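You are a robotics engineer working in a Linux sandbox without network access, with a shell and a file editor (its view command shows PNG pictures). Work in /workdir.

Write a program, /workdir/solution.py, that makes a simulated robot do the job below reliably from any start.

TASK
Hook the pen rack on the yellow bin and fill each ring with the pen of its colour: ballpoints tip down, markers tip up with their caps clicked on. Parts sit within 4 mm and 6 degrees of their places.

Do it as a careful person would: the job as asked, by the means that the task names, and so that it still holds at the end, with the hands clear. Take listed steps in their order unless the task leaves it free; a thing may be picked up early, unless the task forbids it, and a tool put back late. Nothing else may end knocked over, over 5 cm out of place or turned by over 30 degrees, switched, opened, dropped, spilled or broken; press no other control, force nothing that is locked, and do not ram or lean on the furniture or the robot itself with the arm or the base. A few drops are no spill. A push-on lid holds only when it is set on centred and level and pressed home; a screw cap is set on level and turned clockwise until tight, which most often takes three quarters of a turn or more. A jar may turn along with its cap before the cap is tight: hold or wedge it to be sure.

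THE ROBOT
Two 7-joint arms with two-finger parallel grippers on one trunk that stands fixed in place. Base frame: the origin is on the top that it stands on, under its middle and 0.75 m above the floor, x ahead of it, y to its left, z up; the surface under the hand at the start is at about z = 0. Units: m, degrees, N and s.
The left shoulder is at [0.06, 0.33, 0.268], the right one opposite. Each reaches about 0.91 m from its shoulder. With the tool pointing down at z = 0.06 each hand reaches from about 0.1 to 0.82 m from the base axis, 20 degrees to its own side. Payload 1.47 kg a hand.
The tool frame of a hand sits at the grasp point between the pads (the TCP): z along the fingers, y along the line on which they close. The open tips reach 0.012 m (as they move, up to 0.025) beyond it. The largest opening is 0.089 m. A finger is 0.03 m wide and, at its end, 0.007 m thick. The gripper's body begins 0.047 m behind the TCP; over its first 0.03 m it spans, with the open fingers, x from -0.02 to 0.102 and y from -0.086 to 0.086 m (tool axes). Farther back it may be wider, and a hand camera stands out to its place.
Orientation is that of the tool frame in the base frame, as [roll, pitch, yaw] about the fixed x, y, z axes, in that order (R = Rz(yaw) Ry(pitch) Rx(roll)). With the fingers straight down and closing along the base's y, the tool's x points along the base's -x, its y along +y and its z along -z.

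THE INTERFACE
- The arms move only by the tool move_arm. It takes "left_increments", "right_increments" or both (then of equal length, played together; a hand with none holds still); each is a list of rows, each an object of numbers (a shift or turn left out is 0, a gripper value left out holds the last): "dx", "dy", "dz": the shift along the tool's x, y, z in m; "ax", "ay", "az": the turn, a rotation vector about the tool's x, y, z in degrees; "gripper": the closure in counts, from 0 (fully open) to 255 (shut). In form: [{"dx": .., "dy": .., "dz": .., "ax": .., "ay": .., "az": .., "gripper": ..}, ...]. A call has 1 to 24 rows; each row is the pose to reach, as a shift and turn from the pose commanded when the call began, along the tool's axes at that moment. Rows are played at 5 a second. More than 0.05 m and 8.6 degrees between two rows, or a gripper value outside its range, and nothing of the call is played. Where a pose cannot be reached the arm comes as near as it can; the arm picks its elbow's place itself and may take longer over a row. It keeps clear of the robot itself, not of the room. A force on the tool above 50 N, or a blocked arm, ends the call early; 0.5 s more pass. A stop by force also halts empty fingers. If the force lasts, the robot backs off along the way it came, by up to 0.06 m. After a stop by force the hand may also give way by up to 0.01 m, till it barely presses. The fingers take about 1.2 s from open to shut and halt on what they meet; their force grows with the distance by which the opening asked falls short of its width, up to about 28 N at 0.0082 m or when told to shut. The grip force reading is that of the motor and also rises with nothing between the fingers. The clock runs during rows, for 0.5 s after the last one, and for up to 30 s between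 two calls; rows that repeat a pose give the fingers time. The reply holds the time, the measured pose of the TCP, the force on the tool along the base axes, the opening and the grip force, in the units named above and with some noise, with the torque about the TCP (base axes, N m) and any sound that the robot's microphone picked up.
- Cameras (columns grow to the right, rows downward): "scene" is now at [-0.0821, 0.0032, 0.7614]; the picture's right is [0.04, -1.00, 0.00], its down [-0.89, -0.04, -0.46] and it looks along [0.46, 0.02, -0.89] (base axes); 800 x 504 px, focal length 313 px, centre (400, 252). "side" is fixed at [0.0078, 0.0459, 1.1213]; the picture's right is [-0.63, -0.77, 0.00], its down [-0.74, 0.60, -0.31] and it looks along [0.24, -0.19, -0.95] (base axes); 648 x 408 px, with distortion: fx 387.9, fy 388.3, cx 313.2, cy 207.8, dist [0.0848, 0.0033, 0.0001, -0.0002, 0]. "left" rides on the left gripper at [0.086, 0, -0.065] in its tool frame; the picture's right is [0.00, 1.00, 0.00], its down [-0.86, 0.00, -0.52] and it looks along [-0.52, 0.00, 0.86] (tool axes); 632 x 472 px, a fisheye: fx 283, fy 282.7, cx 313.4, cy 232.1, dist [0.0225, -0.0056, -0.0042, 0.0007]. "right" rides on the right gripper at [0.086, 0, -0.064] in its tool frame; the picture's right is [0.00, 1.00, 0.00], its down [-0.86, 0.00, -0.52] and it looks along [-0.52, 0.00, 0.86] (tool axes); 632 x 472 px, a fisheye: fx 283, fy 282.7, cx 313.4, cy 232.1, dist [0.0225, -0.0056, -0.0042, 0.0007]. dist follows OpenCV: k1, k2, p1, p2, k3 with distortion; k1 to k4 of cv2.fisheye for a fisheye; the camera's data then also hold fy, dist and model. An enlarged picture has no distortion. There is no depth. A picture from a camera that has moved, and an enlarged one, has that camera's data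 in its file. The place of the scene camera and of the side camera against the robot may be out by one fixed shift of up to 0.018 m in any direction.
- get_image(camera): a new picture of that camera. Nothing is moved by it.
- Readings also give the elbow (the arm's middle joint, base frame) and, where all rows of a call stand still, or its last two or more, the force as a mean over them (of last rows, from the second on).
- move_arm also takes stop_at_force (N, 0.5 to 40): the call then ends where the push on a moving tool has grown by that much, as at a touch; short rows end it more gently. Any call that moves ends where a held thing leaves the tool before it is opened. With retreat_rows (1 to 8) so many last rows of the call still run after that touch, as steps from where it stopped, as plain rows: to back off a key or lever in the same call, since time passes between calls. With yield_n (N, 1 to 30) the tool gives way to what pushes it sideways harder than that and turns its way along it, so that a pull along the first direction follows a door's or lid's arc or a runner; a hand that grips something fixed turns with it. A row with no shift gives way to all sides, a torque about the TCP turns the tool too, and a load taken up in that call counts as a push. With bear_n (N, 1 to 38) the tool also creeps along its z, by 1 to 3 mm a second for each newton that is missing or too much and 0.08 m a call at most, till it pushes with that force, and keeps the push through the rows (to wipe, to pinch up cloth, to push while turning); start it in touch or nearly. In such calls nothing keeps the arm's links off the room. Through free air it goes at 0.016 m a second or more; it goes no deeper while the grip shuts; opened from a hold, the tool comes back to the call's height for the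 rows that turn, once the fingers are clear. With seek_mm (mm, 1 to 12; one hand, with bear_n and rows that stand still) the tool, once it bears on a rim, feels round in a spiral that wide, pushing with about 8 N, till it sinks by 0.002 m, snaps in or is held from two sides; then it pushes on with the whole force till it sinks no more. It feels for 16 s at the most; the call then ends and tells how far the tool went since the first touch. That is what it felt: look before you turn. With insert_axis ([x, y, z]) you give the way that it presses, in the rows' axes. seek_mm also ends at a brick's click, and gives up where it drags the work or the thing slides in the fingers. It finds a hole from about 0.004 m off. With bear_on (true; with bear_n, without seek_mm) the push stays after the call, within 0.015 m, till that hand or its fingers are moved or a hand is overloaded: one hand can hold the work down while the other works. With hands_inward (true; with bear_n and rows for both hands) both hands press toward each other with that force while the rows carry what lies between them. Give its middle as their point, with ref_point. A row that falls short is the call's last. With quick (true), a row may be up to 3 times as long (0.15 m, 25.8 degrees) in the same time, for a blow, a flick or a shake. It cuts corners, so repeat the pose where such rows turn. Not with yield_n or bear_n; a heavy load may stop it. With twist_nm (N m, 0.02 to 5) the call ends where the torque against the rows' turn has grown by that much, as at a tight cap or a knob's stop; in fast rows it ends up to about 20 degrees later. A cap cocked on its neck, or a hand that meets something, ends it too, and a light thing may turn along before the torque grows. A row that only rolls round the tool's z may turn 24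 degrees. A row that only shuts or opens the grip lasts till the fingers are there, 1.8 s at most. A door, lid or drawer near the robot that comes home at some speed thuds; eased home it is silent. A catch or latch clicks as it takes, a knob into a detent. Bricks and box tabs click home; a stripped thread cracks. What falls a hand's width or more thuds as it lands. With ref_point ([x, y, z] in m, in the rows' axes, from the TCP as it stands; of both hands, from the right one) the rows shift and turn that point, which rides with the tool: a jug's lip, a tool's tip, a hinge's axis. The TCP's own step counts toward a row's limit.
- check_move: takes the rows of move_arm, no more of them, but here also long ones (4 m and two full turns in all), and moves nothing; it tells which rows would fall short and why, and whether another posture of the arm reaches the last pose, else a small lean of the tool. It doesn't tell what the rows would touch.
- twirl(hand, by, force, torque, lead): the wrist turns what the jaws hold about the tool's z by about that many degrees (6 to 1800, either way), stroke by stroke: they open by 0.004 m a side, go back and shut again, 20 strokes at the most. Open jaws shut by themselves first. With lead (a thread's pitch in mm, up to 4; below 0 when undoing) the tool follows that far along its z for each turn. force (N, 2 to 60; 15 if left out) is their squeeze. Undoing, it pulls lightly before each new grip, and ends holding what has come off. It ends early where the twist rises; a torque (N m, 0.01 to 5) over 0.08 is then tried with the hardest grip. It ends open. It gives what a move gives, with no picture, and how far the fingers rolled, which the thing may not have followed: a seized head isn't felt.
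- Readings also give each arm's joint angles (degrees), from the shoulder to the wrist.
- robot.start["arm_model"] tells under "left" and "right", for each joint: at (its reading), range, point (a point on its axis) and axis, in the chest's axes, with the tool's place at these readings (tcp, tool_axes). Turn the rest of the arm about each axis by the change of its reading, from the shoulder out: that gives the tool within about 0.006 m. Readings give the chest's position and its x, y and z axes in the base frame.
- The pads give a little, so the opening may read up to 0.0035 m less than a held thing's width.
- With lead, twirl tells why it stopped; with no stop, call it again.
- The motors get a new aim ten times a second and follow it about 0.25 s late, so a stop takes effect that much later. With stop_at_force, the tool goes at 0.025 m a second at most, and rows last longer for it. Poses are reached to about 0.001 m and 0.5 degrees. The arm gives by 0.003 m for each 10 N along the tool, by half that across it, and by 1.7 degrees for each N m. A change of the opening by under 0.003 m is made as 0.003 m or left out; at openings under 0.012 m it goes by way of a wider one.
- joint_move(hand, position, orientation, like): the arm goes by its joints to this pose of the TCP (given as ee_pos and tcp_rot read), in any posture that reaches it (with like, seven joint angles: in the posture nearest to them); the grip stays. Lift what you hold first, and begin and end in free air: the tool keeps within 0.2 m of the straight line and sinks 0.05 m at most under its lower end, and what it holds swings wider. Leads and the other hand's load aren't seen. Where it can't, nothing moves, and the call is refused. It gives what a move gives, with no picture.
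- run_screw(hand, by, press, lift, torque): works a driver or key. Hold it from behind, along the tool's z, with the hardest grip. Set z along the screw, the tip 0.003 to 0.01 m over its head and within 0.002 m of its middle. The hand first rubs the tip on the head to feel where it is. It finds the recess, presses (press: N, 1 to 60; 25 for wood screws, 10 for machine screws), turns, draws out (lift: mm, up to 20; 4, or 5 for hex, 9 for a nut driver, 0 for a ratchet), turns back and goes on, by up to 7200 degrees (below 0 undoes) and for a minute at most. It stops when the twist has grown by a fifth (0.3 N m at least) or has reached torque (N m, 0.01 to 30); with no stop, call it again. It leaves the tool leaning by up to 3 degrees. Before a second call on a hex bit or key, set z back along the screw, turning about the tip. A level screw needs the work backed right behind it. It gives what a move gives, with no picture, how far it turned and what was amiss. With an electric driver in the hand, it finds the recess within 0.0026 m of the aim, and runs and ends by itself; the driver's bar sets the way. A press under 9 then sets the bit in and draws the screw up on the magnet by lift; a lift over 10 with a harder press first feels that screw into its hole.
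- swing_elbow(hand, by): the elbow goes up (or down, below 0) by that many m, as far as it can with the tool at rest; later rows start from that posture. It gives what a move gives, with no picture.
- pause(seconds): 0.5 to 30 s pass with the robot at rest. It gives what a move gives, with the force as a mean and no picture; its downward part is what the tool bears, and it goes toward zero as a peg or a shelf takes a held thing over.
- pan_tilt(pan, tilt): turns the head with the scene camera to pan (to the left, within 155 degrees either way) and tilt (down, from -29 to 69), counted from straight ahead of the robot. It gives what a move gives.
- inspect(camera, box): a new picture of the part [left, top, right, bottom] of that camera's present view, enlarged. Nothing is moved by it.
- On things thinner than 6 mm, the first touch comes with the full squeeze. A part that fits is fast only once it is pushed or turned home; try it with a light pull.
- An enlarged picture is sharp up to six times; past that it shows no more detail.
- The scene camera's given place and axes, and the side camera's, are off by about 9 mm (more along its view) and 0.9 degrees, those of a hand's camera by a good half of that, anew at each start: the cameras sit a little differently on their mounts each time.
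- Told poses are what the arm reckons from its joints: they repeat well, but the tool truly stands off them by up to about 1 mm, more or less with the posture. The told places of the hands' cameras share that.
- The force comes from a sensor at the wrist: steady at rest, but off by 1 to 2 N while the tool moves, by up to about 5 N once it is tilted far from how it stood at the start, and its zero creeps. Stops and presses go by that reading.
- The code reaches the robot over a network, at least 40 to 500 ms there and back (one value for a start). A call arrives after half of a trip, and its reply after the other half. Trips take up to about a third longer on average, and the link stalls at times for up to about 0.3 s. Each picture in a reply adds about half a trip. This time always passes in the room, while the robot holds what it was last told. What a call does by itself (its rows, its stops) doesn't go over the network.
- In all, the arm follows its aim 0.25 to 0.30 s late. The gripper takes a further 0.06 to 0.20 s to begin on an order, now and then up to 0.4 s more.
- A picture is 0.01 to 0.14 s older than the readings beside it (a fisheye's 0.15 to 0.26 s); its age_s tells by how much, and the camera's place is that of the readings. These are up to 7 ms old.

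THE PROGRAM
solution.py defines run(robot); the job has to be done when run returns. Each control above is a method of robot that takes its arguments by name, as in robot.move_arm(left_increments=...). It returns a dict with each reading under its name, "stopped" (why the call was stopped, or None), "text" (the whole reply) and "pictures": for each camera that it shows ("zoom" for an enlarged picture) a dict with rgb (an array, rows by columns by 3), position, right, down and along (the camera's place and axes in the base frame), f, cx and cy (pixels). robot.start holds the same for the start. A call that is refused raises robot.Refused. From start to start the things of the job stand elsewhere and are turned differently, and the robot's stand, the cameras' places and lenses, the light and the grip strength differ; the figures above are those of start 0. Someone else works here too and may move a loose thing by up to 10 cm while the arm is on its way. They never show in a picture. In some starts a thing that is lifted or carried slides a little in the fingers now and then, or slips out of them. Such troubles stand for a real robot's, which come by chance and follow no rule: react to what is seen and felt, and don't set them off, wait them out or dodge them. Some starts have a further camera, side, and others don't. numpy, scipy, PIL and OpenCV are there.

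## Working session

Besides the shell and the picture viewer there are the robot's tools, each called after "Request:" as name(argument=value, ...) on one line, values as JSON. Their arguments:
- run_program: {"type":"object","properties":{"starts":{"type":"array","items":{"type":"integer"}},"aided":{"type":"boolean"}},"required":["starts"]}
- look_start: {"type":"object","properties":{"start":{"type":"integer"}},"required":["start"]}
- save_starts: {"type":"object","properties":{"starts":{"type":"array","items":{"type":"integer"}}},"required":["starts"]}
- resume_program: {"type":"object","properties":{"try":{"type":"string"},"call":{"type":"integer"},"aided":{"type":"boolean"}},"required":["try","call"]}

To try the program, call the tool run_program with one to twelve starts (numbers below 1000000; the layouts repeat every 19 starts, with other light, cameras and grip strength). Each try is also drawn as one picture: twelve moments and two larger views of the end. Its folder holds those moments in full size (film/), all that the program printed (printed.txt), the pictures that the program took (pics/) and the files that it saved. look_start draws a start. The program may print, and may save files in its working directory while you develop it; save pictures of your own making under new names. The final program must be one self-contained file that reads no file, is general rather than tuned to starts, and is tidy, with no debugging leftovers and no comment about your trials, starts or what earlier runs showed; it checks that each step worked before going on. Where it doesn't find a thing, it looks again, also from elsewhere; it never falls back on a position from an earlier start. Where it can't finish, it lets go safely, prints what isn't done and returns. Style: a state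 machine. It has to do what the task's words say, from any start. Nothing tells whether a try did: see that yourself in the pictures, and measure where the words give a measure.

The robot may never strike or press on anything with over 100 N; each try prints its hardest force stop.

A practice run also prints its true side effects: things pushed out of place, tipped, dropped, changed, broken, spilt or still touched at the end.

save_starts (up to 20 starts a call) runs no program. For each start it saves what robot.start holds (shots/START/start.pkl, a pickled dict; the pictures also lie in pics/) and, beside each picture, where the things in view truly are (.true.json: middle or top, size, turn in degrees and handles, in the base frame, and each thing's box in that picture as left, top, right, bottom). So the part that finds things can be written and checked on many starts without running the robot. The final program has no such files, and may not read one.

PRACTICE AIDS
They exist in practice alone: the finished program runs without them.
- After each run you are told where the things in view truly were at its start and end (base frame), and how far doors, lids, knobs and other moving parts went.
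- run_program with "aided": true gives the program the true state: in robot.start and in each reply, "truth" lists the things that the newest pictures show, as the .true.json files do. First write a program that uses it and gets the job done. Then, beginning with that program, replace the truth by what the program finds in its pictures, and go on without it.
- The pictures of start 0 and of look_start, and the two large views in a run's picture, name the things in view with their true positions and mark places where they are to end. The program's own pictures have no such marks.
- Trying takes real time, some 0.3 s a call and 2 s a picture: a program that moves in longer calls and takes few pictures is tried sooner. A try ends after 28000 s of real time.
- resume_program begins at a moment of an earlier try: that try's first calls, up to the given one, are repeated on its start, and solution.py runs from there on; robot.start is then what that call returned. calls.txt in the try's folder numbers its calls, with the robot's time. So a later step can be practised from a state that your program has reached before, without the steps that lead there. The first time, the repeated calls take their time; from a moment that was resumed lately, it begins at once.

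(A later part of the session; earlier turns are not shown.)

Request:
run_program(starts=[372,373,374,375,376,377,378,379,380,381,382,383])

```text
start 372: the program ran to its end; ended at 886 s after 463 calls; force stops 0; side effects: none; picture: runs/045_start372/film.png
truly, at the start (base frame, m): pen rack middle [0.493, 0.159, 0.038], turned -77.0 degrees; permanent marker middle [0.235, 0.093, 0.009], turned 25.0 degrees; chart marker middle [0.213, -0.235, 0.008], turned -174.0 degrees; chart marker middle [0.225, -0.295, 0.008], turned -106.0 degrees; chart marker middle [0.157, 0.24, 0.009], turned -120.0 degrees; ballpoint pen middle [0.281, 0.273, 0.005], turned 150.0 degrees; ballpoint pen middle [0.193, -0.057, 0.005], turned -172.0 degrees; ballpoint pen middle [0.423, 0.265, 0.005], turned -94.0 degrees; ballpoint pen middle [0.265, -0.08, 0.005], turned 5.0 degrees; marker cap middle [0.45, -0.293, 0.021], turned -55.0 degrees; marker cap middle [0.509, -0.076, 0.021], turned 99.0 degrees; parts bin middle [0.381, -0.086, 0.055], turned -89.0 degrees; clear pen button middle [0.272, -0.15, 0.005], slid to -0.0 (shut 0.0, open 0.005); cable box lid middle [0.506, -0.1, -0.001], turned to -0.0 degrees (shut 0.0, open 105.0); marker cap middle [0.258, 0.044, 0.01], turned 25.0 degrees; jack carrier middle [0.33, -0.38, 0.023], turned -90.0 degrees
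truly, at the end (base frame, m): pen rack middle [0.381, -0.018, 0.106], turned -89.0 degrees; permanent marker middle [0.329, 0.001, 0.14], turned -130.0 degrees; chart marker middle [0.362, 0.001, 0.14], turned -120.0 degrees; chart marker middle [0.397, 0.002, 0.14], turned 93.0 degrees; chart marker middle [0.434, 0.002, 0.14], turned 108.0 degrees; ballpoint pen middle [0.331, -0.058, 0.137], turned 106.0 degrees; ballpoint pen middle [0.365, -0.055, 0.137], turned 106.0 degrees; ballpoint pen middle [0.401, -0.061, 0.137], turned 89.0 degrees; ballpoint pen middle [0.436, -0.059, 0.137], turned 132.0 degrees; marker cap middle [0.362, 0.001, 0.194], turned -8.0 degrees; marker cap middle [0.397, 0.002, 0.194], turned 117.0 degrees
truly, parts that move: clear pen button slides from 0 (shut) to 5 (open) mm: -0 at the start, -0 to -0 on the way, -0 at the end; cable box lid turns from 0 (shut) to 105 (open) degrees: -0 at the start, -0 to -0 on the way, -0 at the end; blue pen button slides from 0 (shut) to 5 (open) mm: -0 at the start, -0 to -0 on the way, -0 at the end; red pen button slides from 0 (shut) to 5 (open) mm: -0 at the start, -0 to -0 on the way, -0 at the end; white pen button slides from 0 (shut) to 5 (open) mm: -0 at the start, -0 to -0 on the way, -0 at the end
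The rack is on the bin and all pens are in it.

start 373: the program ran to its end; ended at 859 s after 456 calls; force stops 0; side effects: none; picture: runs/045_start373/film.png
truly, at the start (base frame, m): pen rack middle [0.491, 0.034, 0.038], turned -101.0 degrees; permanent marker middle [0.237, 0.013, 0.009], turned 18.0 degrees; chart marker middle [0.266, -0.341, 0.008], turned -170.0 degrees; chart marker middle [0.236, -0.403, 0.008], turned 105.0 degrees; chart marker middle [0.152, 0.158, 0.009], turned -100.0 degrees; ballpoint pen middle [0.283, 0.179, 0.005], turned 162.0 degrees; ballpoint pen middle [0.18, -0.144, 0.005], turned 171.0 degrees; ballpoint pen middle [0.474, 0.207, 0.005], turned -72.0 degrees; ballpoint pen middle [0.246, -0.172, 0.005], turned 6.0 degrees; marker cap middle [0.347, -0.402, 0.021], turned 49.0 degrees; marker cap middle [0.504, -0.181, 0.021], turned 176.0 degrees; mains module middle [0.41, -0.48, 0.023], turned -90.0 degrees; jack carrier middle [0.41, -0.55, 0.023], turned -90.0 degrees; jack carrier middle [0.33, -0.48, 0.023], turned -90.0 degrees; fuse module middle [0.33, -0.55, 0.023], turned -90.0 degrees; video module middle [0.41, -0.62, 0.023], turned -90.0 degrees
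truly, at the end (base frame, m): pen rack middle [0.381, -0.115, 0.106], turned -90.0 degrees; permanent marker middle [0.328, -0.094, 0.14], turned -31.0 degrees; chart marker middle [0.363, -0.095, 0.14], turned 106.0 degrees; chart marker middle [0.398, -0.095, 0.14], turned 89.0 degrees; chart marker middle [0.434, -0.094, 0.14], turned -87.0 degrees; ballpoint pen middle [0.329, -0.154, 0.137], turned 105.0 degrees; ballpoint pen middle [0.367, -0.154, 0.137], turned 105.0 degrees; ballpoint pen middle [0.401, -0.153, 0.137], turned 90.0 degrees; ballpoint pen middle [0.436, -0.156, 0.137], turned 135.0 degrees; marker cap middle [0.363, -0.095, 0.194], turned 148.0 degrees; marker cap middle [0.398, -0.095, 0.194], turned -169.0 degrees
truly, parts that move: clear pen button slides from 0 (shut) to 5 (open) mm: -0 at the start, -0 to -0 on the way, -0 at the end; white pen button slides from 0 (shut) to 5 (open) mm: -0 at the start, -0 to -0 on the way, -0 at the end; blue pen button slides from 0 (shut) to 5 (open) mm: -0 at the start, -0 to -0 on the way, -0 at the end; cable box lid turns from 0 (shut) to 105 (open) degrees: -0 at the start, -0 to -0 on the way, -0 at the end; red pen button slides from 0 (shut) to 5 (open) mm: -0 at the start, -0 to -0 on the way, -0 at the end; shavings drawer slides from 0 (shut) to 55 (open) mm: 0 at the start, 0 to 0 on the way, 0 at the end
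The rack is on the bin and all pens are in it.

start 374: the program ran to its end; ended at 697 s after 426 calls; force stops 0; side effects: none; picture: runs/045_start374/film.png
truly, at the start (base frame, m): pen rack middle [0.477, 0.154, 0.038], turned 85.0 degrees; permanent marker middle [0.243, 0.081, 0.009], turned 9.0 degrees; chart marker middle [0.249, -0.25, 0.008], turned -175.0 degrees; chart marker middle [0.237, -0.298, 0.008], turned 177.0 degrees; chart marker middle [0.207, 0.245, 0.009], turned -91.0 degrees; ballpoint pen middle [0.294, 0.304, 0.005], turned 171.0 degrees; ballpoint pen middle [0.182, -0.094, 0.005], turned 165.0 degrees; ballpoint pen middle [0.476, 0.275, 0.005], turned -89.0 degrees; ballpoint pen middle [0.26, -0.135, 0.005], turned 16.0 degrees; marker cap middle [0.386, -0.271, 0.021], turned 83.0 degrees; marker cap middle [0.461, -0.298, 0.021], turned -136.0 degrees; blue pen button middle [0.405, 0.273, 0.005], slid to -0.0 (shut 0.0, open 0.005); parts bin middle [0.381, -0.086, 0.055], turned -89.0 degrees; mains module middle [0.41, -0.38, 0.023], turned -90.0 degrees; jack carrier middle [0.33, -0.38, 0.023], turned -90.0 degrees; clear pen button middle [0.28, -0.203, 0.005], slid to -0.0 (shut 0.0, open 0.005)
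truly, at the end (base frame, m): pen rack middle [0.38, -0.017, 0.106], turned -89.0 degrees; permanent marker middle [0.328, 0.003, 0.14], turned 62.0 degrees; chart marker middle [0.362, 0.003, 0.14], turned 106.0 degrees; chart marker middle [0.397, 0.003, 0.14], turned 90.0 degrees; chart marker middle [0.432, 0.004, 0.14], turned 91.0 degrees; ballpoint pen middle [0.331, -0.059, 0.137], turned 102.0 degrees; ballpoint pen middle [0.365, -0.059, 0.137], turned 106.0 degrees; ballpoint pen middle [0.4, -0.059, 0.137], turned 91.0 degrees; ballpoint pen middle [0.434, -0.059, 0.137], turned 77.0 degrees; marker cap middle [0.362, 0.003, 0.194], turned 128.0 degrees; marker cap middle [0.397, 0.003, 0.194], turned -39.0 degrees
truly, parts that move: blue pen button slides from 0 (shut) to 5 (open) mm: -0 at the start, -0 to -0 on the way, -0 at the end; clear pen button slides from 0 (shut) to 5 (open) mm: -0 at the start, -0 to -0 on the way, -0 at the end; white pen button slides from 0 (shut) to 5 (open) mm: -0 at the start, -0 to -0 on the way, -0 at the end; cable box lid turns from 0 (shut) to 105 (open) degrees: -0 at the start, -0 to -0 on the way, -0 at the end; red pen button slides from 0 (shut) to 5 (open) mm: -0 at the start, -0 to -0 on the way, -0 at the end
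The rack is on the bin and all pens are in it.

start 375: the program ran to its end; ended at 739 s after 444 calls; force stops 0; side effects: none; picture: runs/045_start375/film.png
truly, at the start (base frame, m): pen rack middle [0.472, 0.146, 0.038], turned -115.0 degrees; permanent marker middle [0.235, 0.088, 0.009], turned 20.0 degrees; chart marker middle [0.259, -0.248, 0.008], turned 175.0 degrees; chart marker middle [0.237, -0.302, 0.008], turned 118.0 degrees; chart marker middle [0.155, 0.226, 0.009], turned -73.0 degrees; ballpoint pen middle [0.268, 0.254, 0.005], turned 132.0 degrees; ballpoint pen middle [0.18, -0.097, 0.005], turned -152.0 degrees; ballpoint pen middle [0.473, 0.271, 0.005], turned -81.0 degrees; ballpoint pen middle [0.249, -0.116, 0.005], turned 3.0 degrees; marker cap middle [0.508, -0.264, 0.021], turned -60.0 degrees; marker cap middle [0.509, -0.149, 0.021], turned 65.0 degrees; mains module middle [0.41, -0.38, 0.023], turned -90.0 degrees; jack carrier middle [0.33, -0.38, 0.023], turned -90.0 degrees; parts bin middle [0.381, -0.086, 0.055], turned -89.0 degrees; blank module middle [0.25, -0.38, 0.023], turned -90.0 degrees; clear pen button middle [0.253, -0.186, 0.005], slid to -0.0 (shut 0.0, open 0.005)
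truly, at the end (base frame, m): pen rack middle [0.38, -0.016, 0.106], turned -90.0 degrees; permanent marker middle [0.327, 0.003, 0.14], turned -45.0 degrees; chart marker middle [0.361, 0.003, 0.14], turned 102.0 degrees; chart marker middle [0.396, 0.004, 0.14], turned 89.0 degrees; chart marker middle [0.433, 0.005, 0.14], turned 91.0 degrees; ballpoint pen middle [0.331, -0.056, 0.137], turned 120.0 degrees; ballpoint pen middle [0.366, -0.057, 0.137], turned 105.0 degrees; ballpoint pen middle [0.401, -0.056, 0.137], turned 105.0 degrees; ballpoint pen middle [0.435, -0.055, 0.137], turned 102.0 degrees; marker cap middle [0.361, 0.003, 0.194], turned -26.0 degrees; marker cap middle [0.396, 0.004, 0.194], turned 79.0 degrees
truly, parts that move: clear pen button slides from 0 (shut) to 5 (open) mm: -0 at the start, -0 to -0 on the way, -0 at the end; blue pen button slides from 0 (shut) to 5 (open) mm: -0 at the start, -0 to -0 on the way, -0 at the end; cable box lid turns from 0 (shut) to 105 (open) degrees: -0 at the start, -0 to -0 on the way, -0 at the end; red pen button slides from 0 (shut) to 5 (open) mm: -0 at the start, -0 to -0 on the way, -0 at the end; white pen button slides from 0 (shut) to 5 (open) mm: -0 at the start, -0 to -0 on the way, -0 at the end
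The rack is on the bin and all pens are in it.

start 376: the program ran to its end; ended at 756 s after 444 calls; force stops 0; side effects: none; picture: runs/045_start376/film.png
truly, at the start (base frame, m): pen rack middle [0.491, 0.009, 0.038], turned -89.0 degrees; permanent marker middle [0.231, 0.013, 0.009], turned 20.0 degrees; chart marker middle [0.214, -0.316, 0.008], turned -176.0 degrees; chart marker middle [0.271, -0.387, 0.008], turned -122.0 degrees; chart marker middle [0.139, 0.145, 0.009], turned -74.0 degrees; ballpoint pen middle [0.28, 0.161, 0.005], turned 157.0 degrees; ballpoint pen middle [0.195, -0.216, 0.005], turned -158.0 degrees; ballpoint pen middle [0.485, 0.183, 0.005], turned -76.0 degrees; ballpoint pen middle [0.256, -0.152, 0.005], turned 1.0 degrees; marker cap middle [0.382, -0.335, 0.021], turned -61.0 degrees; marker cap middle [0.497, -0.134, 0.021], turned 114.0 degrees; parts bin middle [0.381, -0.186, 0.055], turned -89.0 degrees; clear pen button middle [0.258, -0.222, 0.005], slid to -0.0 (shut 0.0, open 0.005); jack carrier middle [0.33, -0.48, 0.023], turned -90.0 degrees; mains module middle [0.41, -0.48, 0.023], turned -90.0 degrees; cable box lid middle [0.506, -0.2, -0.001], turned to -0.0 degrees (shut 0.0, open 105.0)
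truly, at the end (base frame, m): pen rack middle [0.378, -0.115, 0.106], turned -89.0 degrees; permanent marker middle [0.325, -0.095, 0.14], turned -28.0 degrees; chart marker middle [0.36, -0.094, 0.14], turned -89.0 degrees; chart marker middle [0.396, -0.094, 0.14], turned 91.0 degrees; chart marker middle [0.431, -0.093, 0.14], turned -89.0 degrees; ballpoint pen middle [0.33, -0.157, 0.137], turned 105.0 degrees; ballpoint pen middle [0.365, -0.155, 0.137], turned 91.0 degrees; ballpoint pen middle [0.396, -0.155, 0.137], turned 90.0 degrees; ballpoint pen middle [0.435, -0.153, 0.137], turned 105.0 degrees; marker cap middle [0.36, -0.094, 0.194], turned -6.0 degrees; marker cap middle [0.396, -0.094, 0.194], turned 115.0 degrees
truly, parts that move: clear pen button slides from 0 (shut) to 5 (open) mm: -0 at the start, -0 to -0 on the way, -0 at the end; cable box lid turns from 0 (shut) to 105 (open) degrees: -0 at the start, -0 to -0 on the way, -0 at the end; white pen button slides from 0 (shut) to 5 (open) mm: -0 at the start, -0 to -0 on the way, -0 at the end; blue pen button slides from 0 (shut) to 5 (open) mm: -0 at the start, -0 to -0 on the way, -0 at the end; red pen button slides from 0 (shut) to 5 (open) mm: -0 at the start, -0 to -0 on the way, -0 at the end
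The rack is on the bin and all pens are in it.

start 377: the program ran to its end; ended at 809 s after 436 calls; force stops 0; side effects: none; picture: runs/045_start377/film.png
truly, at the start (base frame, m): pen rack middle [0.427, 0.049, 0.038], turned -112.0 degrees; permanent marker middle [0.245, 0.01, 0.009], turned 19.0 degrees; chart marker middle [0.209, -0.327, 0.008], turned 170.0 degrees; chart marker middle [0.193, -0.4, 0.008], turned -101.0 degrees; chart marker middle [0.126, 0.171, 0.009], turned -70.0 degrees; ballpoint pen middle [0.269, 0.175, 0.005], turned 158.0 degrees; ballpoint pen middle [0.178, -0.193, 0.005], turned 179.0 degrees; ballpoint pen middle [0.41, 0.194, 0.005], turned -99.0 degrees; ballpoint pen middle [0.247, -0.222, 0.005], turned -9.0 degrees; marker cap middle [0.457, -0.388, 0.021], turned 50.0 degrees; marker cap middle [0.33, -0.331, 0.021], turned 177.0 degrees; jack carrier middle [0.33, -0.48, 0.023], turned -90.0 degrees; mains module middle [0.41, -0.48, 0.023], turned -90.0 degrees; blank module middle [0.25, -0.48, 0.023], turned -90.0 degrees; fuse module middle [0.33, -0.55, 0.023], turned -90.0 degrees; jack carrier middle [0.41, -0.55, 0.023], turned -90.0 degrees
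truly, at the end (base frame, m): pen rack middle [0.382, -0.118, 0.106], turned -90.0 degrees; permanent marker middle [0.329, -0.098, 0.14], turned -149.0 degrees; chart marker middle [0.364, -0.099, 0.14], turned 104.0 degrees; chart marker middle [0.399, -0.098, 0.14], turned 91.0 degrees; chart marker middle [0.434, -0.098, 0.14], turned -85.0 degrees; ballpoint pen middle [0.33, -0.156, 0.137], turned 120.0 degrees; ballpoint pen middle [0.366, -0.156, 0.137], turned 106.0 degrees; ballpoint pen middle [0.402, -0.159, 0.137], turned 89.0 degrees; ballpoint pen middle [0.434, -0.157, 0.137], turned 102.0 degrees; marker cap middle [0.364, -0.099, 0.194], turned 60.0 degrees; marker cap middle [0.399, -0.098, 0.194], turned 120.0 degrees
truly, parts that move: clear pen button slides from 0 (shut) to 5 (open) mm: -0 at the start, -0 to -0 on the way, -0 at the end; white pen button slides from 0 (shut) to 5 (open) mm: -0 at the start, -0 to -0 on the way, -0 at the end; cable box lid turns from 0 (shut) to 105 (open) degrees: -0 at the start, -0 to -0 on the way, -0 at the end; blue pen button slides from 0 (shut) to 5 (open) mm: -0 at the start, -0 to -0 on the way, -0 at the end; red pen button slides from 0 (shut) to 5 (open) mm: -0 at the start, -0 to -0 on the way, -0 at the end
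The rack is on the bin and all pens are in it.

start 378: the program ran to its end; ended at 752 s after 441 calls; force stops 0; side effects: none; picture: runs/045_start378/film.png
truly, at the start (base frame, m): pen rack middle [0.449, -0.038, 0.038], turned 145.0 degrees; permanent marker middle [0.314, -0.256, 0.009], turned 60.0 degrees; chart marker middle [0.512, -0.519, 0.008], turned -124.0 degrees; chart marker middle [0.585, -0.558, 0.008], turned -137.0 degrees; chart marker middle [0.121, -0.232, 0.009], turned -45.0 degrees; ballpoint pen middle [0.226, -0.097, 0.005], turned -134.0 degrees; ballpoint pen middle [0.402, -0.422, 0.005], turned -129.0 degrees; ballpoint pen middle [0.315, -0.025, 0.005], turned -36.0 degrees; ballpoint pen middle [0.452, -0.382, 0.005], turned 43.0 degrees; marker cap middle [0.731, -0.387, 0.021], turned 139.0 degrees; marker cap middle [0.71, -0.347, 0.021], turned 90.0 degrees; white pen button middle [0.347, -0.379, 0.005], slid to -0.0 (shut 0.0, open 0.005); parts bin middle [0.542, -0.286, 0.055], turned -44.0 degrees; marker cap middle [0.361, -0.284, 0.01], turned 60.0 degrees; pen bin leaflet middle [0.735, 0.047, 0.133], turned -58.0 degrees; blue pen button middle [0.275, -0.082, 0.005], slid to -0.0 (shut 0.0, open 0.005)
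truly, at the end (base frame, m): pen rack middle [0.494, -0.237, 0.106], turned -44.0 degrees; permanent marker middle [0.442, -0.261, 0.14], turned 146.0 degrees; chart marker middle [0.466, -0.236, 0.14], turned -61.0 degrees; chart marker middle [0.491, -0.211, 0.14], turned -46.0 degrees; chart marker middle [0.515, -0.186, 0.14], turned -31.0 degrees; ballpoint pen middle [0.487, -0.306, 0.137], turned 61.0 degrees; ballpoint pen middle [0.511, -0.276, 0.137], turned 105.0 degrees; ballpoint pen middle [0.535, -0.255, 0.137], turned 105.0 degrees; ballpoint pen middle [0.561, -0.225, 0.137], turned 133.0 degrees; marker cap middle [0.466, -0.236, 0.194], turned 105.0 degrees; marker cap middle [0.491, -0.211, 0.194], turned 58.0 degrees; highlighter cap middle [-0.099, 0.624, 0.009], turned 50.0 degrees; highlighter middle [-0.129, 0.578, 0.009], turned 50.0 degrees; pen pot middle [0.035, 0.502, 0.049], turned -45.0 degrees
truly, parts that move: white pen button slides from 0 (shut) to 5 (open) mm: -0 at the start, -0 to -0 on the way, -0 at the end; blue pen button slides from 0 (shut) to 5 (open) mm: -0 at the start, -0 to -0 on the way, -0 at the end; cable box lid turns from 0 (shut) to 105 (open) degrees: -0 at the start, -0 to -0 on the way, -0 at the end; red pen button slides from 0 (shut) to 5 (open) mm: -0 at the start, -0 to -0 on the way, -0 at the end; clear pen button slides from 0 (shut) to 5 (open) mm: -0 at the start, -0 to -0 on the way, -0 at the end
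The rack is on the bin and all pens are in it.

start 379: the program ran to its end; ended at 830 s after 471 calls; force stops 0; side effects: none; picture: runs/045_start379/film.png
truly, at the start (base frame, m): pen rack middle [0.413, 0.136, 0.038], turned -99.0 degrees; permanent marker middle [0.252, 0.098, 0.009], turned 14.0 degrees; chart marker middle [0.177, -0.209, 0.008], turned -173.0 degrees; chart marker middle [0.233, -0.292, 0.008], turned 167.0 degrees; chart marker middle [0.131, 0.203, 0.009], turned -65.0 degrees; ballpoint pen middle [0.271, 0.278, 0.005], turned 167.0 degrees; ballpoint pen middle [0.196, -0.095, 0.005], turned 169.0 degrees; ballpoint pen middle [0.428, 0.298, 0.005], turned -90.0 degrees; ballpoint pen middle [0.257, -0.088, 0.005], turned 8.0 degrees; marker cap middle [0.374, -0.238, 0.021], turned 73.0 degrees; marker cap middle [0.424, -0.289, 0.021], turned -11.0 degrees; parts bin middle [0.381, -0.086, 0.055], turned -89.0 degrees; mains module middle [0.41, -0.38, 0.023], turned -90.0 degrees; jack carrier middle [0.33, -0.38, 0.023], turned -90.0 degrees; clear pen button middle [0.268, -0.158, 0.005], slid to -0.0 (shut 0.0, open 0.005); blank module middle [0.25, -0.38, 0.023], turned -90.0 degrees
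truly, at the end (base frame, m): pen rack middle [0.38, -0.015, 0.106], turned -89.0 degrees; permanent marker middle [0.328, 0.005, 0.14], turned -32.0 degrees; chart marker middle [0.362, 0.005, 0.14], turned -107.0 degrees; chart marker middle [0.397, 0.005, 0.14], turned -80.0 degrees; chart marker middle [0.433, 0.005, 0.14], turned 91.0 degrees; ballpoint pen middle [0.329, -0.054, 0.137], turned 103.0 degrees; ballpoint pen middle [0.364, -0.054, 0.137], turned 107.0 degrees; ballpoint pen middle [0.401, -0.054, 0.137], turned 91.0 degrees; ballpoint pen middle [0.434, -0.056, 0.137], turned 104.0 degrees; marker cap middle [0.362, 0.004, 0.194], turned 9.0 degrees; marker cap middle [0.397, 0.005, 0.194], turned 88.0 degrees
truly, parts that move: clear pen button slides from 0 (shut) to 5 (open) mm: -0 at the start, -0 to -0 on the way, -0 at the end; white pen button slides from 0 (shut) to 5 (open) mm: -0 at the start, -0 to -0 on the way, -0 at the end; cable box lid turns from 0 (shut) to 105 (open) degrees: -0 at the start, -0 to -0 on the way, -0 at the end; blue pen button slides from 0 (shut) to 5 (open) mm: -0 at the start, -0 to -0 on the way, -0 at the end; red pen button slides from 0 (shut) to 5 (open) mm: -0 at the start, -0 to -0 on the way, -0 at the end
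orange: it has slid in the fingers
The rack is on the bin and all pens are in it.

start 380: the program ran to its end; ended at 893 s after 483 calls; force stops 0; side effects: none; picture: runs/045_start380/film.png
truly, at the start (base frame, m): pen rack middle [0.449, 0.111, 0.038], turned 84.0 degrees; permanent marker middle [0.185, 0.036, 0.009], turned 26.0 degrees; chart marker middle [0.152, -0.252, 0.008], turned 171.0 degrees; chart marker middle [0.224, -0.33, 0.008], turned -180.0 degrees; chart marker middle [0.107, 0.198, 0.009], turned -60.0 degrees; ballpoint pen middle [0.241, 0.26, 0.005], turned 179.0 degrees; ballpoint pen middle [0.141, -0.138, 0.005], turned -170.0 degrees; ballpoint pen middle [0.424, 0.26, 0.005], turned -78.0 degrees; ballpoint pen middle [0.212, -0.131, 0.005], turned -7.0 degrees; marker cap middle [0.376, -0.292, 0.021], turned 84.0 degrees; marker cap middle [0.404, -0.363, 0.021], turned -79.0 degrees; mains module middle [0.36, -0.43, 0.023], turned -90.0 degrees; jack carrier middle [0.36, -0.5, 0.023], turned -90.0 degrees; jack carrier middle [0.28, -0.43, 0.023], turned -90.0 degrees; fuse module middle [0.28, -0.5, 0.023], turned -90.0 degrees; video module middle [0.36, -0.57, 0.023], turned -90.0 degrees
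truly, at the end (base frame, m): pen rack middle [0.332, -0.067, 0.106], turned -90.0 degrees; permanent marker middle [0.279, -0.046, 0.14], turned -50.0 degrees; chart marker middle [0.314, -0.046, 0.14], turned 104.0 degrees; chart marker middle [0.35, -0.046, 0.14], turned 89.0 degrees; chart marker middle [0.385, -0.046, 0.14], turned 105.0 degrees; ballpoint pen middle [0.282, -0.106, 0.137], turned 15.0 degrees; ballpoint pen middle [0.315, -0.105, 0.137], turned 105.0 degrees; ballpoint pen middle [0.352, -0.108, 0.137], turned 93.0 degrees; ballpoint pen middle [0.384, -0.105, 0.137], turned 148.0 degrees; marker cap middle [0.314, -0.046, 0.194], turned -20.0 degrees; marker cap middle [0.35, -0.046, 0.194], turned 25.0 degrees
truly, parts that move: clear pen button slides from 0 (shut) to 5 (open) mm: -0 at the start, -0 to -0 on the way, -0 at the end; white pen button slides from 0 (shut) to 5 (open) mm: -0 at the start, -0 to -0 on the way, -0 at the end; cable box lid turns from 0 (shut) to 105 (open) degrees: -0 at the start, -0 to -0 on the way, -0 at the end; blue pen button slides from 0 (shut) to 5 (open) mm: -0 at the start, -0 to -0 on the way, -0 at the end; red pen button slides from 0 (shut) to 5 (open) mm: -0 at the start, -0 to -0 on the way, -0 at the end
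The rack is on the bin and all pens are in it.

start 381: the program ran to its end; ended at 703 s after 457 calls; force stops 0; side effects: none; picture: runs/045_start381/film.png
truly, at the start (base frame, m): pen rack middle [0.487, 0.139, 0.038], turned 98.0 degrees; permanent marker middle [0.251, 0.098, 0.009], turned 14.0 degrees; chart marker middle [0.178, -0.211, 0.008], turned 169.0 degrees; chart marker middle [0.189, -0.29, 0.008], turned 167.0 degrees; chart marker middle [0.191, 0.273, 0.009], turned -83.0 degrees; ballpoint pen middle [0.27, 0.278, 0.005], turned 161.0 degrees; ballpoint pen middle [0.186, -0.023, 0.005], turned -173.0 degrees; ballpoint pen middle [0.486, 0.3, 0.005], turned -76.0 degrees; ballpoint pen middle [0.25, -0.075, 0.005], turned -1.0 degrees; marker cap middle [0.455, -0.3, 0.021], turned -125.0 degrees; marker cap middle [0.313, -0.261, 0.021], turned -43.0 degrees; parts bin middle [0.381, -0.086, 0.055], turned -89.0 degrees; mains module middle [0.41, -0.38, 0.023], turned -90.0 degrees; jack carrier middle [0.33, -0.38, 0.023], turned -90.0 degrees; blue pen button middle [0.418, 0.282, 0.005], slid to -0.0 (shut 0.0, open 0.005); marker cap middle [0.264, 0.045, 0.01], turned 14.0 degrees
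truly, at the end (base frame, m): pen rack middle [0.378, -0.016, 0.106], turned -89.0 degrees; permanent marker middle [0.326, 0.003, 0.14], turned -39.0 degrees; chart marker middle [0.361, 0.004, 0.14], turned -109.0 degrees; chart marker middle [0.395, 0.005, 0.14], turned -83.0 degrees; chart marker middle [0.431, 0.005, 0.14], turned -103.0 degrees; ballpoint pen middle [0.329, -0.056, 0.137], turned 104.0 degrees; ballpoint pen middle [0.365, -0.056, 0.137], turned 109.0 degrees; ballpoint pen middle [0.4, -0.057, 0.137], turned 107.0 degrees; ballpoint pen middle [0.435, -0.056, 0.137], turned 77.0 degrees; marker cap middle [0.361, 0.004, 0.194], turned -127.0 degrees; marker cap middle [0.395, 0.005, 0.194], turned -139.0 degrees
truly, parts that move: blue pen button slides from 0 (shut) to 5 (open) mm: -0 at the start, -0 to -0 on the way, -0 at the end; cable box lid turns from 0 (shut) to 105 (open) degrees: -0 at the start, -0 to -0 on the way, -0 at the end; red pen button slides from 0 (shut) to 5 (open) mm: -0 at the start, -0 to -0 on the way, -0 at the end; clear pen button slides from 0 (shut) to 5 (open) mm: -0 at the start, -0 to -0 on the way, -0 at the end; white pen button slides from 0 (shut) to 5 (open) mm: -0 at the start, -0 to -0 on the way, -0 at the end
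The rack is on the bin and all pens are in it.

start 382: the program ran to its end; ended at 739 s after 452 calls; force stops 0; side effects: none; picture: runs/045_start382/film.png
truly, at the start (base frame, m): pen rack middle [0.54, 0.169, 0.038], turned -99.0 degrees; permanent marker middle [0.249, 0.1, 0.009], turned 4.0 degrees; chart marker middle [0.27, -0.24, 0.008], turned -173.0 degrees; chart marker middle [0.216, -0.306, 0.008], turned 99.0 degrees; chart marker middle [0.19, 0.255, 0.009], turned -74.0 degrees; ballpoint pen middle [0.274, 0.256, 0.005], turned 155.0 degrees; ballpoint pen middle [0.203, -0.119, 0.005], turned 175.0 degrees; ballpoint pen middle [0.444, 0.28, 0.005], turned -106.0 degrees; ballpoint pen middle [0.256, -0.121, 0.005], turned 1.0 degrees; marker cap middle [0.492, -0.305, 0.021], turned -34.0 degrees; marker cap middle [0.441, -0.301, 0.021], turned 6.0 degrees; parts bin middle [0.381, -0.086, 0.055], turned -89.0 degrees; blue pen button middle [0.376, 0.299, 0.005], slid to -0.0 (shut 0.0, open 0.005); marker cap middle [0.253, 0.046, 0.01], turned 4.0 degrees; jack carrier middle [0.33, -0.38, 0.023], turned -90.0 degrees; mains module middle [0.41, -0.38, 0.023], turned -90.0 degrees
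truly, at the end (base frame, m): pen rack middle [0.384, -0.014, 0.106], turned -91.0 degrees; permanent marker middle [0.331, 0.008, 0.14], turned -31.0 degrees; chart marker middle [0.367, 0.007, 0.14], turned -121.0 degrees; chart marker middle [0.401, 0.006, 0.14], turned -87.0 degrees; chart marker middle [0.436, 0.006, 0.14], turned -77.0 degrees; ballpoint pen middle [0.332, -0.05, 0.137], turned 116.0 degrees; ballpoint pen middle [0.366, -0.052, 0.137], turned 104.0 degrees; ballpoint pen middle [0.403, -0.055, 0.137], turned 91.0 degrees; ballpoint pen middle [0.436, -0.052, 0.137], turned 118.0 degrees; marker cap middle [0.367, 0.007, 0.194], turned -36.0 degrees; marker cap middle [0.401, 0.006, 0.194], turned 45.0 degrees
truly, parts that move: blue pen button slides from 0 (shut) to 5 (open) mm: -0 at the start, -0 to -0 on the way, -0 at the end; cable box lid turns from 0 (shut) to 105 (open) degrees: -0 at the start, -0 to -0 on the way, -0 at the end; red pen button slides from 0 (shut) to 5 (open) mm: -0 at the start, -0 to -0 on the way, -0 at the end; clear pen button slides from 0 (shut) to 5 (open) mm: -0 at the start, -0 to -0 on the way, -0 at the end; white pen button slides from 0 (shut) to 5 (open) mm: -0 at the start, -0 to -0 on the way, -0 at the end
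The rack is on the bin and all pens are in it.

start 383: the program ran to its end; ended at 692 s after 413 calls; force stops 0; side effects: none; picture: runs/045_start383/film.png
truly, at the start (base frame, m): pen rack middle [0.453, 0.133, 0.038], turned -102.0 degrees; permanent marker middle [0.248, 0.108, 0.009], turned 6.0 degrees; chart marker middle [0.197, -0.233, 0.008], turned 172.0 degrees; chart marker middle [0.26, -0.298, 0.008], turned 178.0 degrees; chart marker middle [0.17, 0.228, 0.009], turned -80.0 degrees; ballpoint pen middle [0.298, 0.201, 0.005], turned -172.0 degrees; ballpoint pen middle [0.187, -0.046, 0.005], turned 176.0 degrees; ballpoint pen middle [0.427, 0.291, 0.005], turned -88.0 degrees; ballpoint pen middle [0.244, -0.109, 0.005], turned 2.0 degrees; marker cap middle [0.413, -0.281, 0.021], turned -5.0 degrees; marker cap middle [0.347, -0.246, 0.021], turned 115.0 degrees; parts bin middle [0.381, -0.086, 0.055], turned -89.0 degrees; clear pen button middle [0.247, -0.18, 0.005], slid to -0.0 (shut 0.0, open 0.005); marker cap middle [0.254, 0.054, 0.01], turned 6.0 degrees; jack carrier middle [0.33, -0.38, 0.023], turned -90.0 degrees; mains module middle [0.41, -0.38, 0.023], turned -90.0 degrees
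truly, at the end (base frame, m): pen rack middle [0.378, -0.019, 0.106], turned -89.0 degrees; permanent marker middle [0.326, 0.001, 0.14], turned -150.0 degrees; chart marker middle [0.36, 0.001, 0.14], turned 103.0 degrees; chart marker middle [0.395, 0.002, 0.14], turned 90.0 degrees; chart marker middle [0.431, 0.001, 0.14], turned 76.0 degrees; ballpoint pen middle [0.327, -0.058, 0.137], turned 105.0 degrees; ballpoint pen middle [0.364, -0.06, 0.137], turned 106.0 degrees; ballpoint pen middle [0.4, -0.059, 0.137], turned 105.0 degrees; ballpoint pen middle [0.432, -0.057, 0.137], turned 101.0 degrees; marker cap middle [0.36, 0.001, 0.194], turned 55.0 degrees; marker cap middle [0.395, 0.001, 0.194], turned -177.0 degrees
truly, parts that move: clear pen button slides from 0 (shut) to 5 (open) mm: -0 at the start, -0 to -0 on the way, -0 at the end; white pen button slides from 0 (shut) to 5 (open) mm: -0 at the start, -0 to -0 on the way, -0 at the end; cable box lid turns from 0 (shut) to 105 (open) degrees: -0 at the start, -0 to -0 on the way, -0 at the end; blue pen button slides from 0 (shut) to 5 (open) mm: -0 at the start, -0 to -0 on the way, -0 at the end; red pen button slides from 0 (shut) to 5 (open) mm: -0 at the start, -0 to -0 on the way, -0 at the end
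The rack is on the bin and all pens are in it.
```

```bash
cd /workdir; md5sum solution.py; wc -l solution.py; ls runs | tail -15; ls runs/045_start379
```

```text
3a519eae3901abe548d5fca7d7672ab2  solution.py
1958 solution.py
044_start369
044_start370
044_start371
045_start372
045_start373
045_start374
045_start375
045_start376
045_start377
045_start378
045_start379
045_start380
045_start381
045_start382
045_start383
calls.txt
film
film.png
pics
printed.txt
solution.py
```

View /workdir/runs/045_start379/film.png

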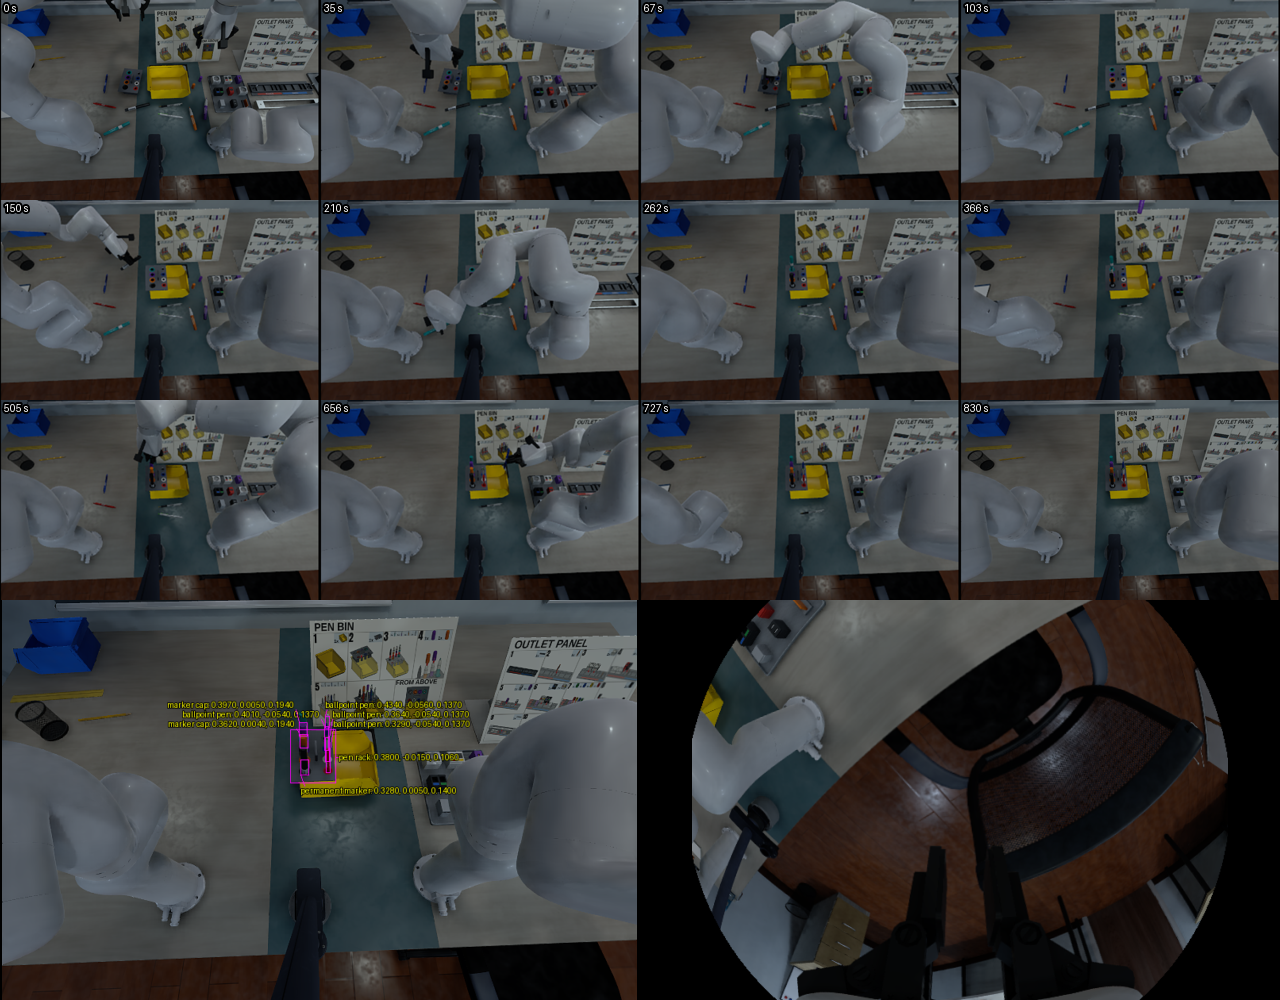

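```bash
cd /workdir; cat runs/045_start379/printed.txt; ls runs/045_start379/film
```

```text
orange: it has slid in the fingers
The rack is on the bin and all pens are in it.
00_0s.png
01_35s.png
02_67s.png
03_103s.png
04_150s.png
05_210s.png
06_262s.png
07_366s.png
08_505s.png
09_656s.png
10_727s.png
11_830s.png
```

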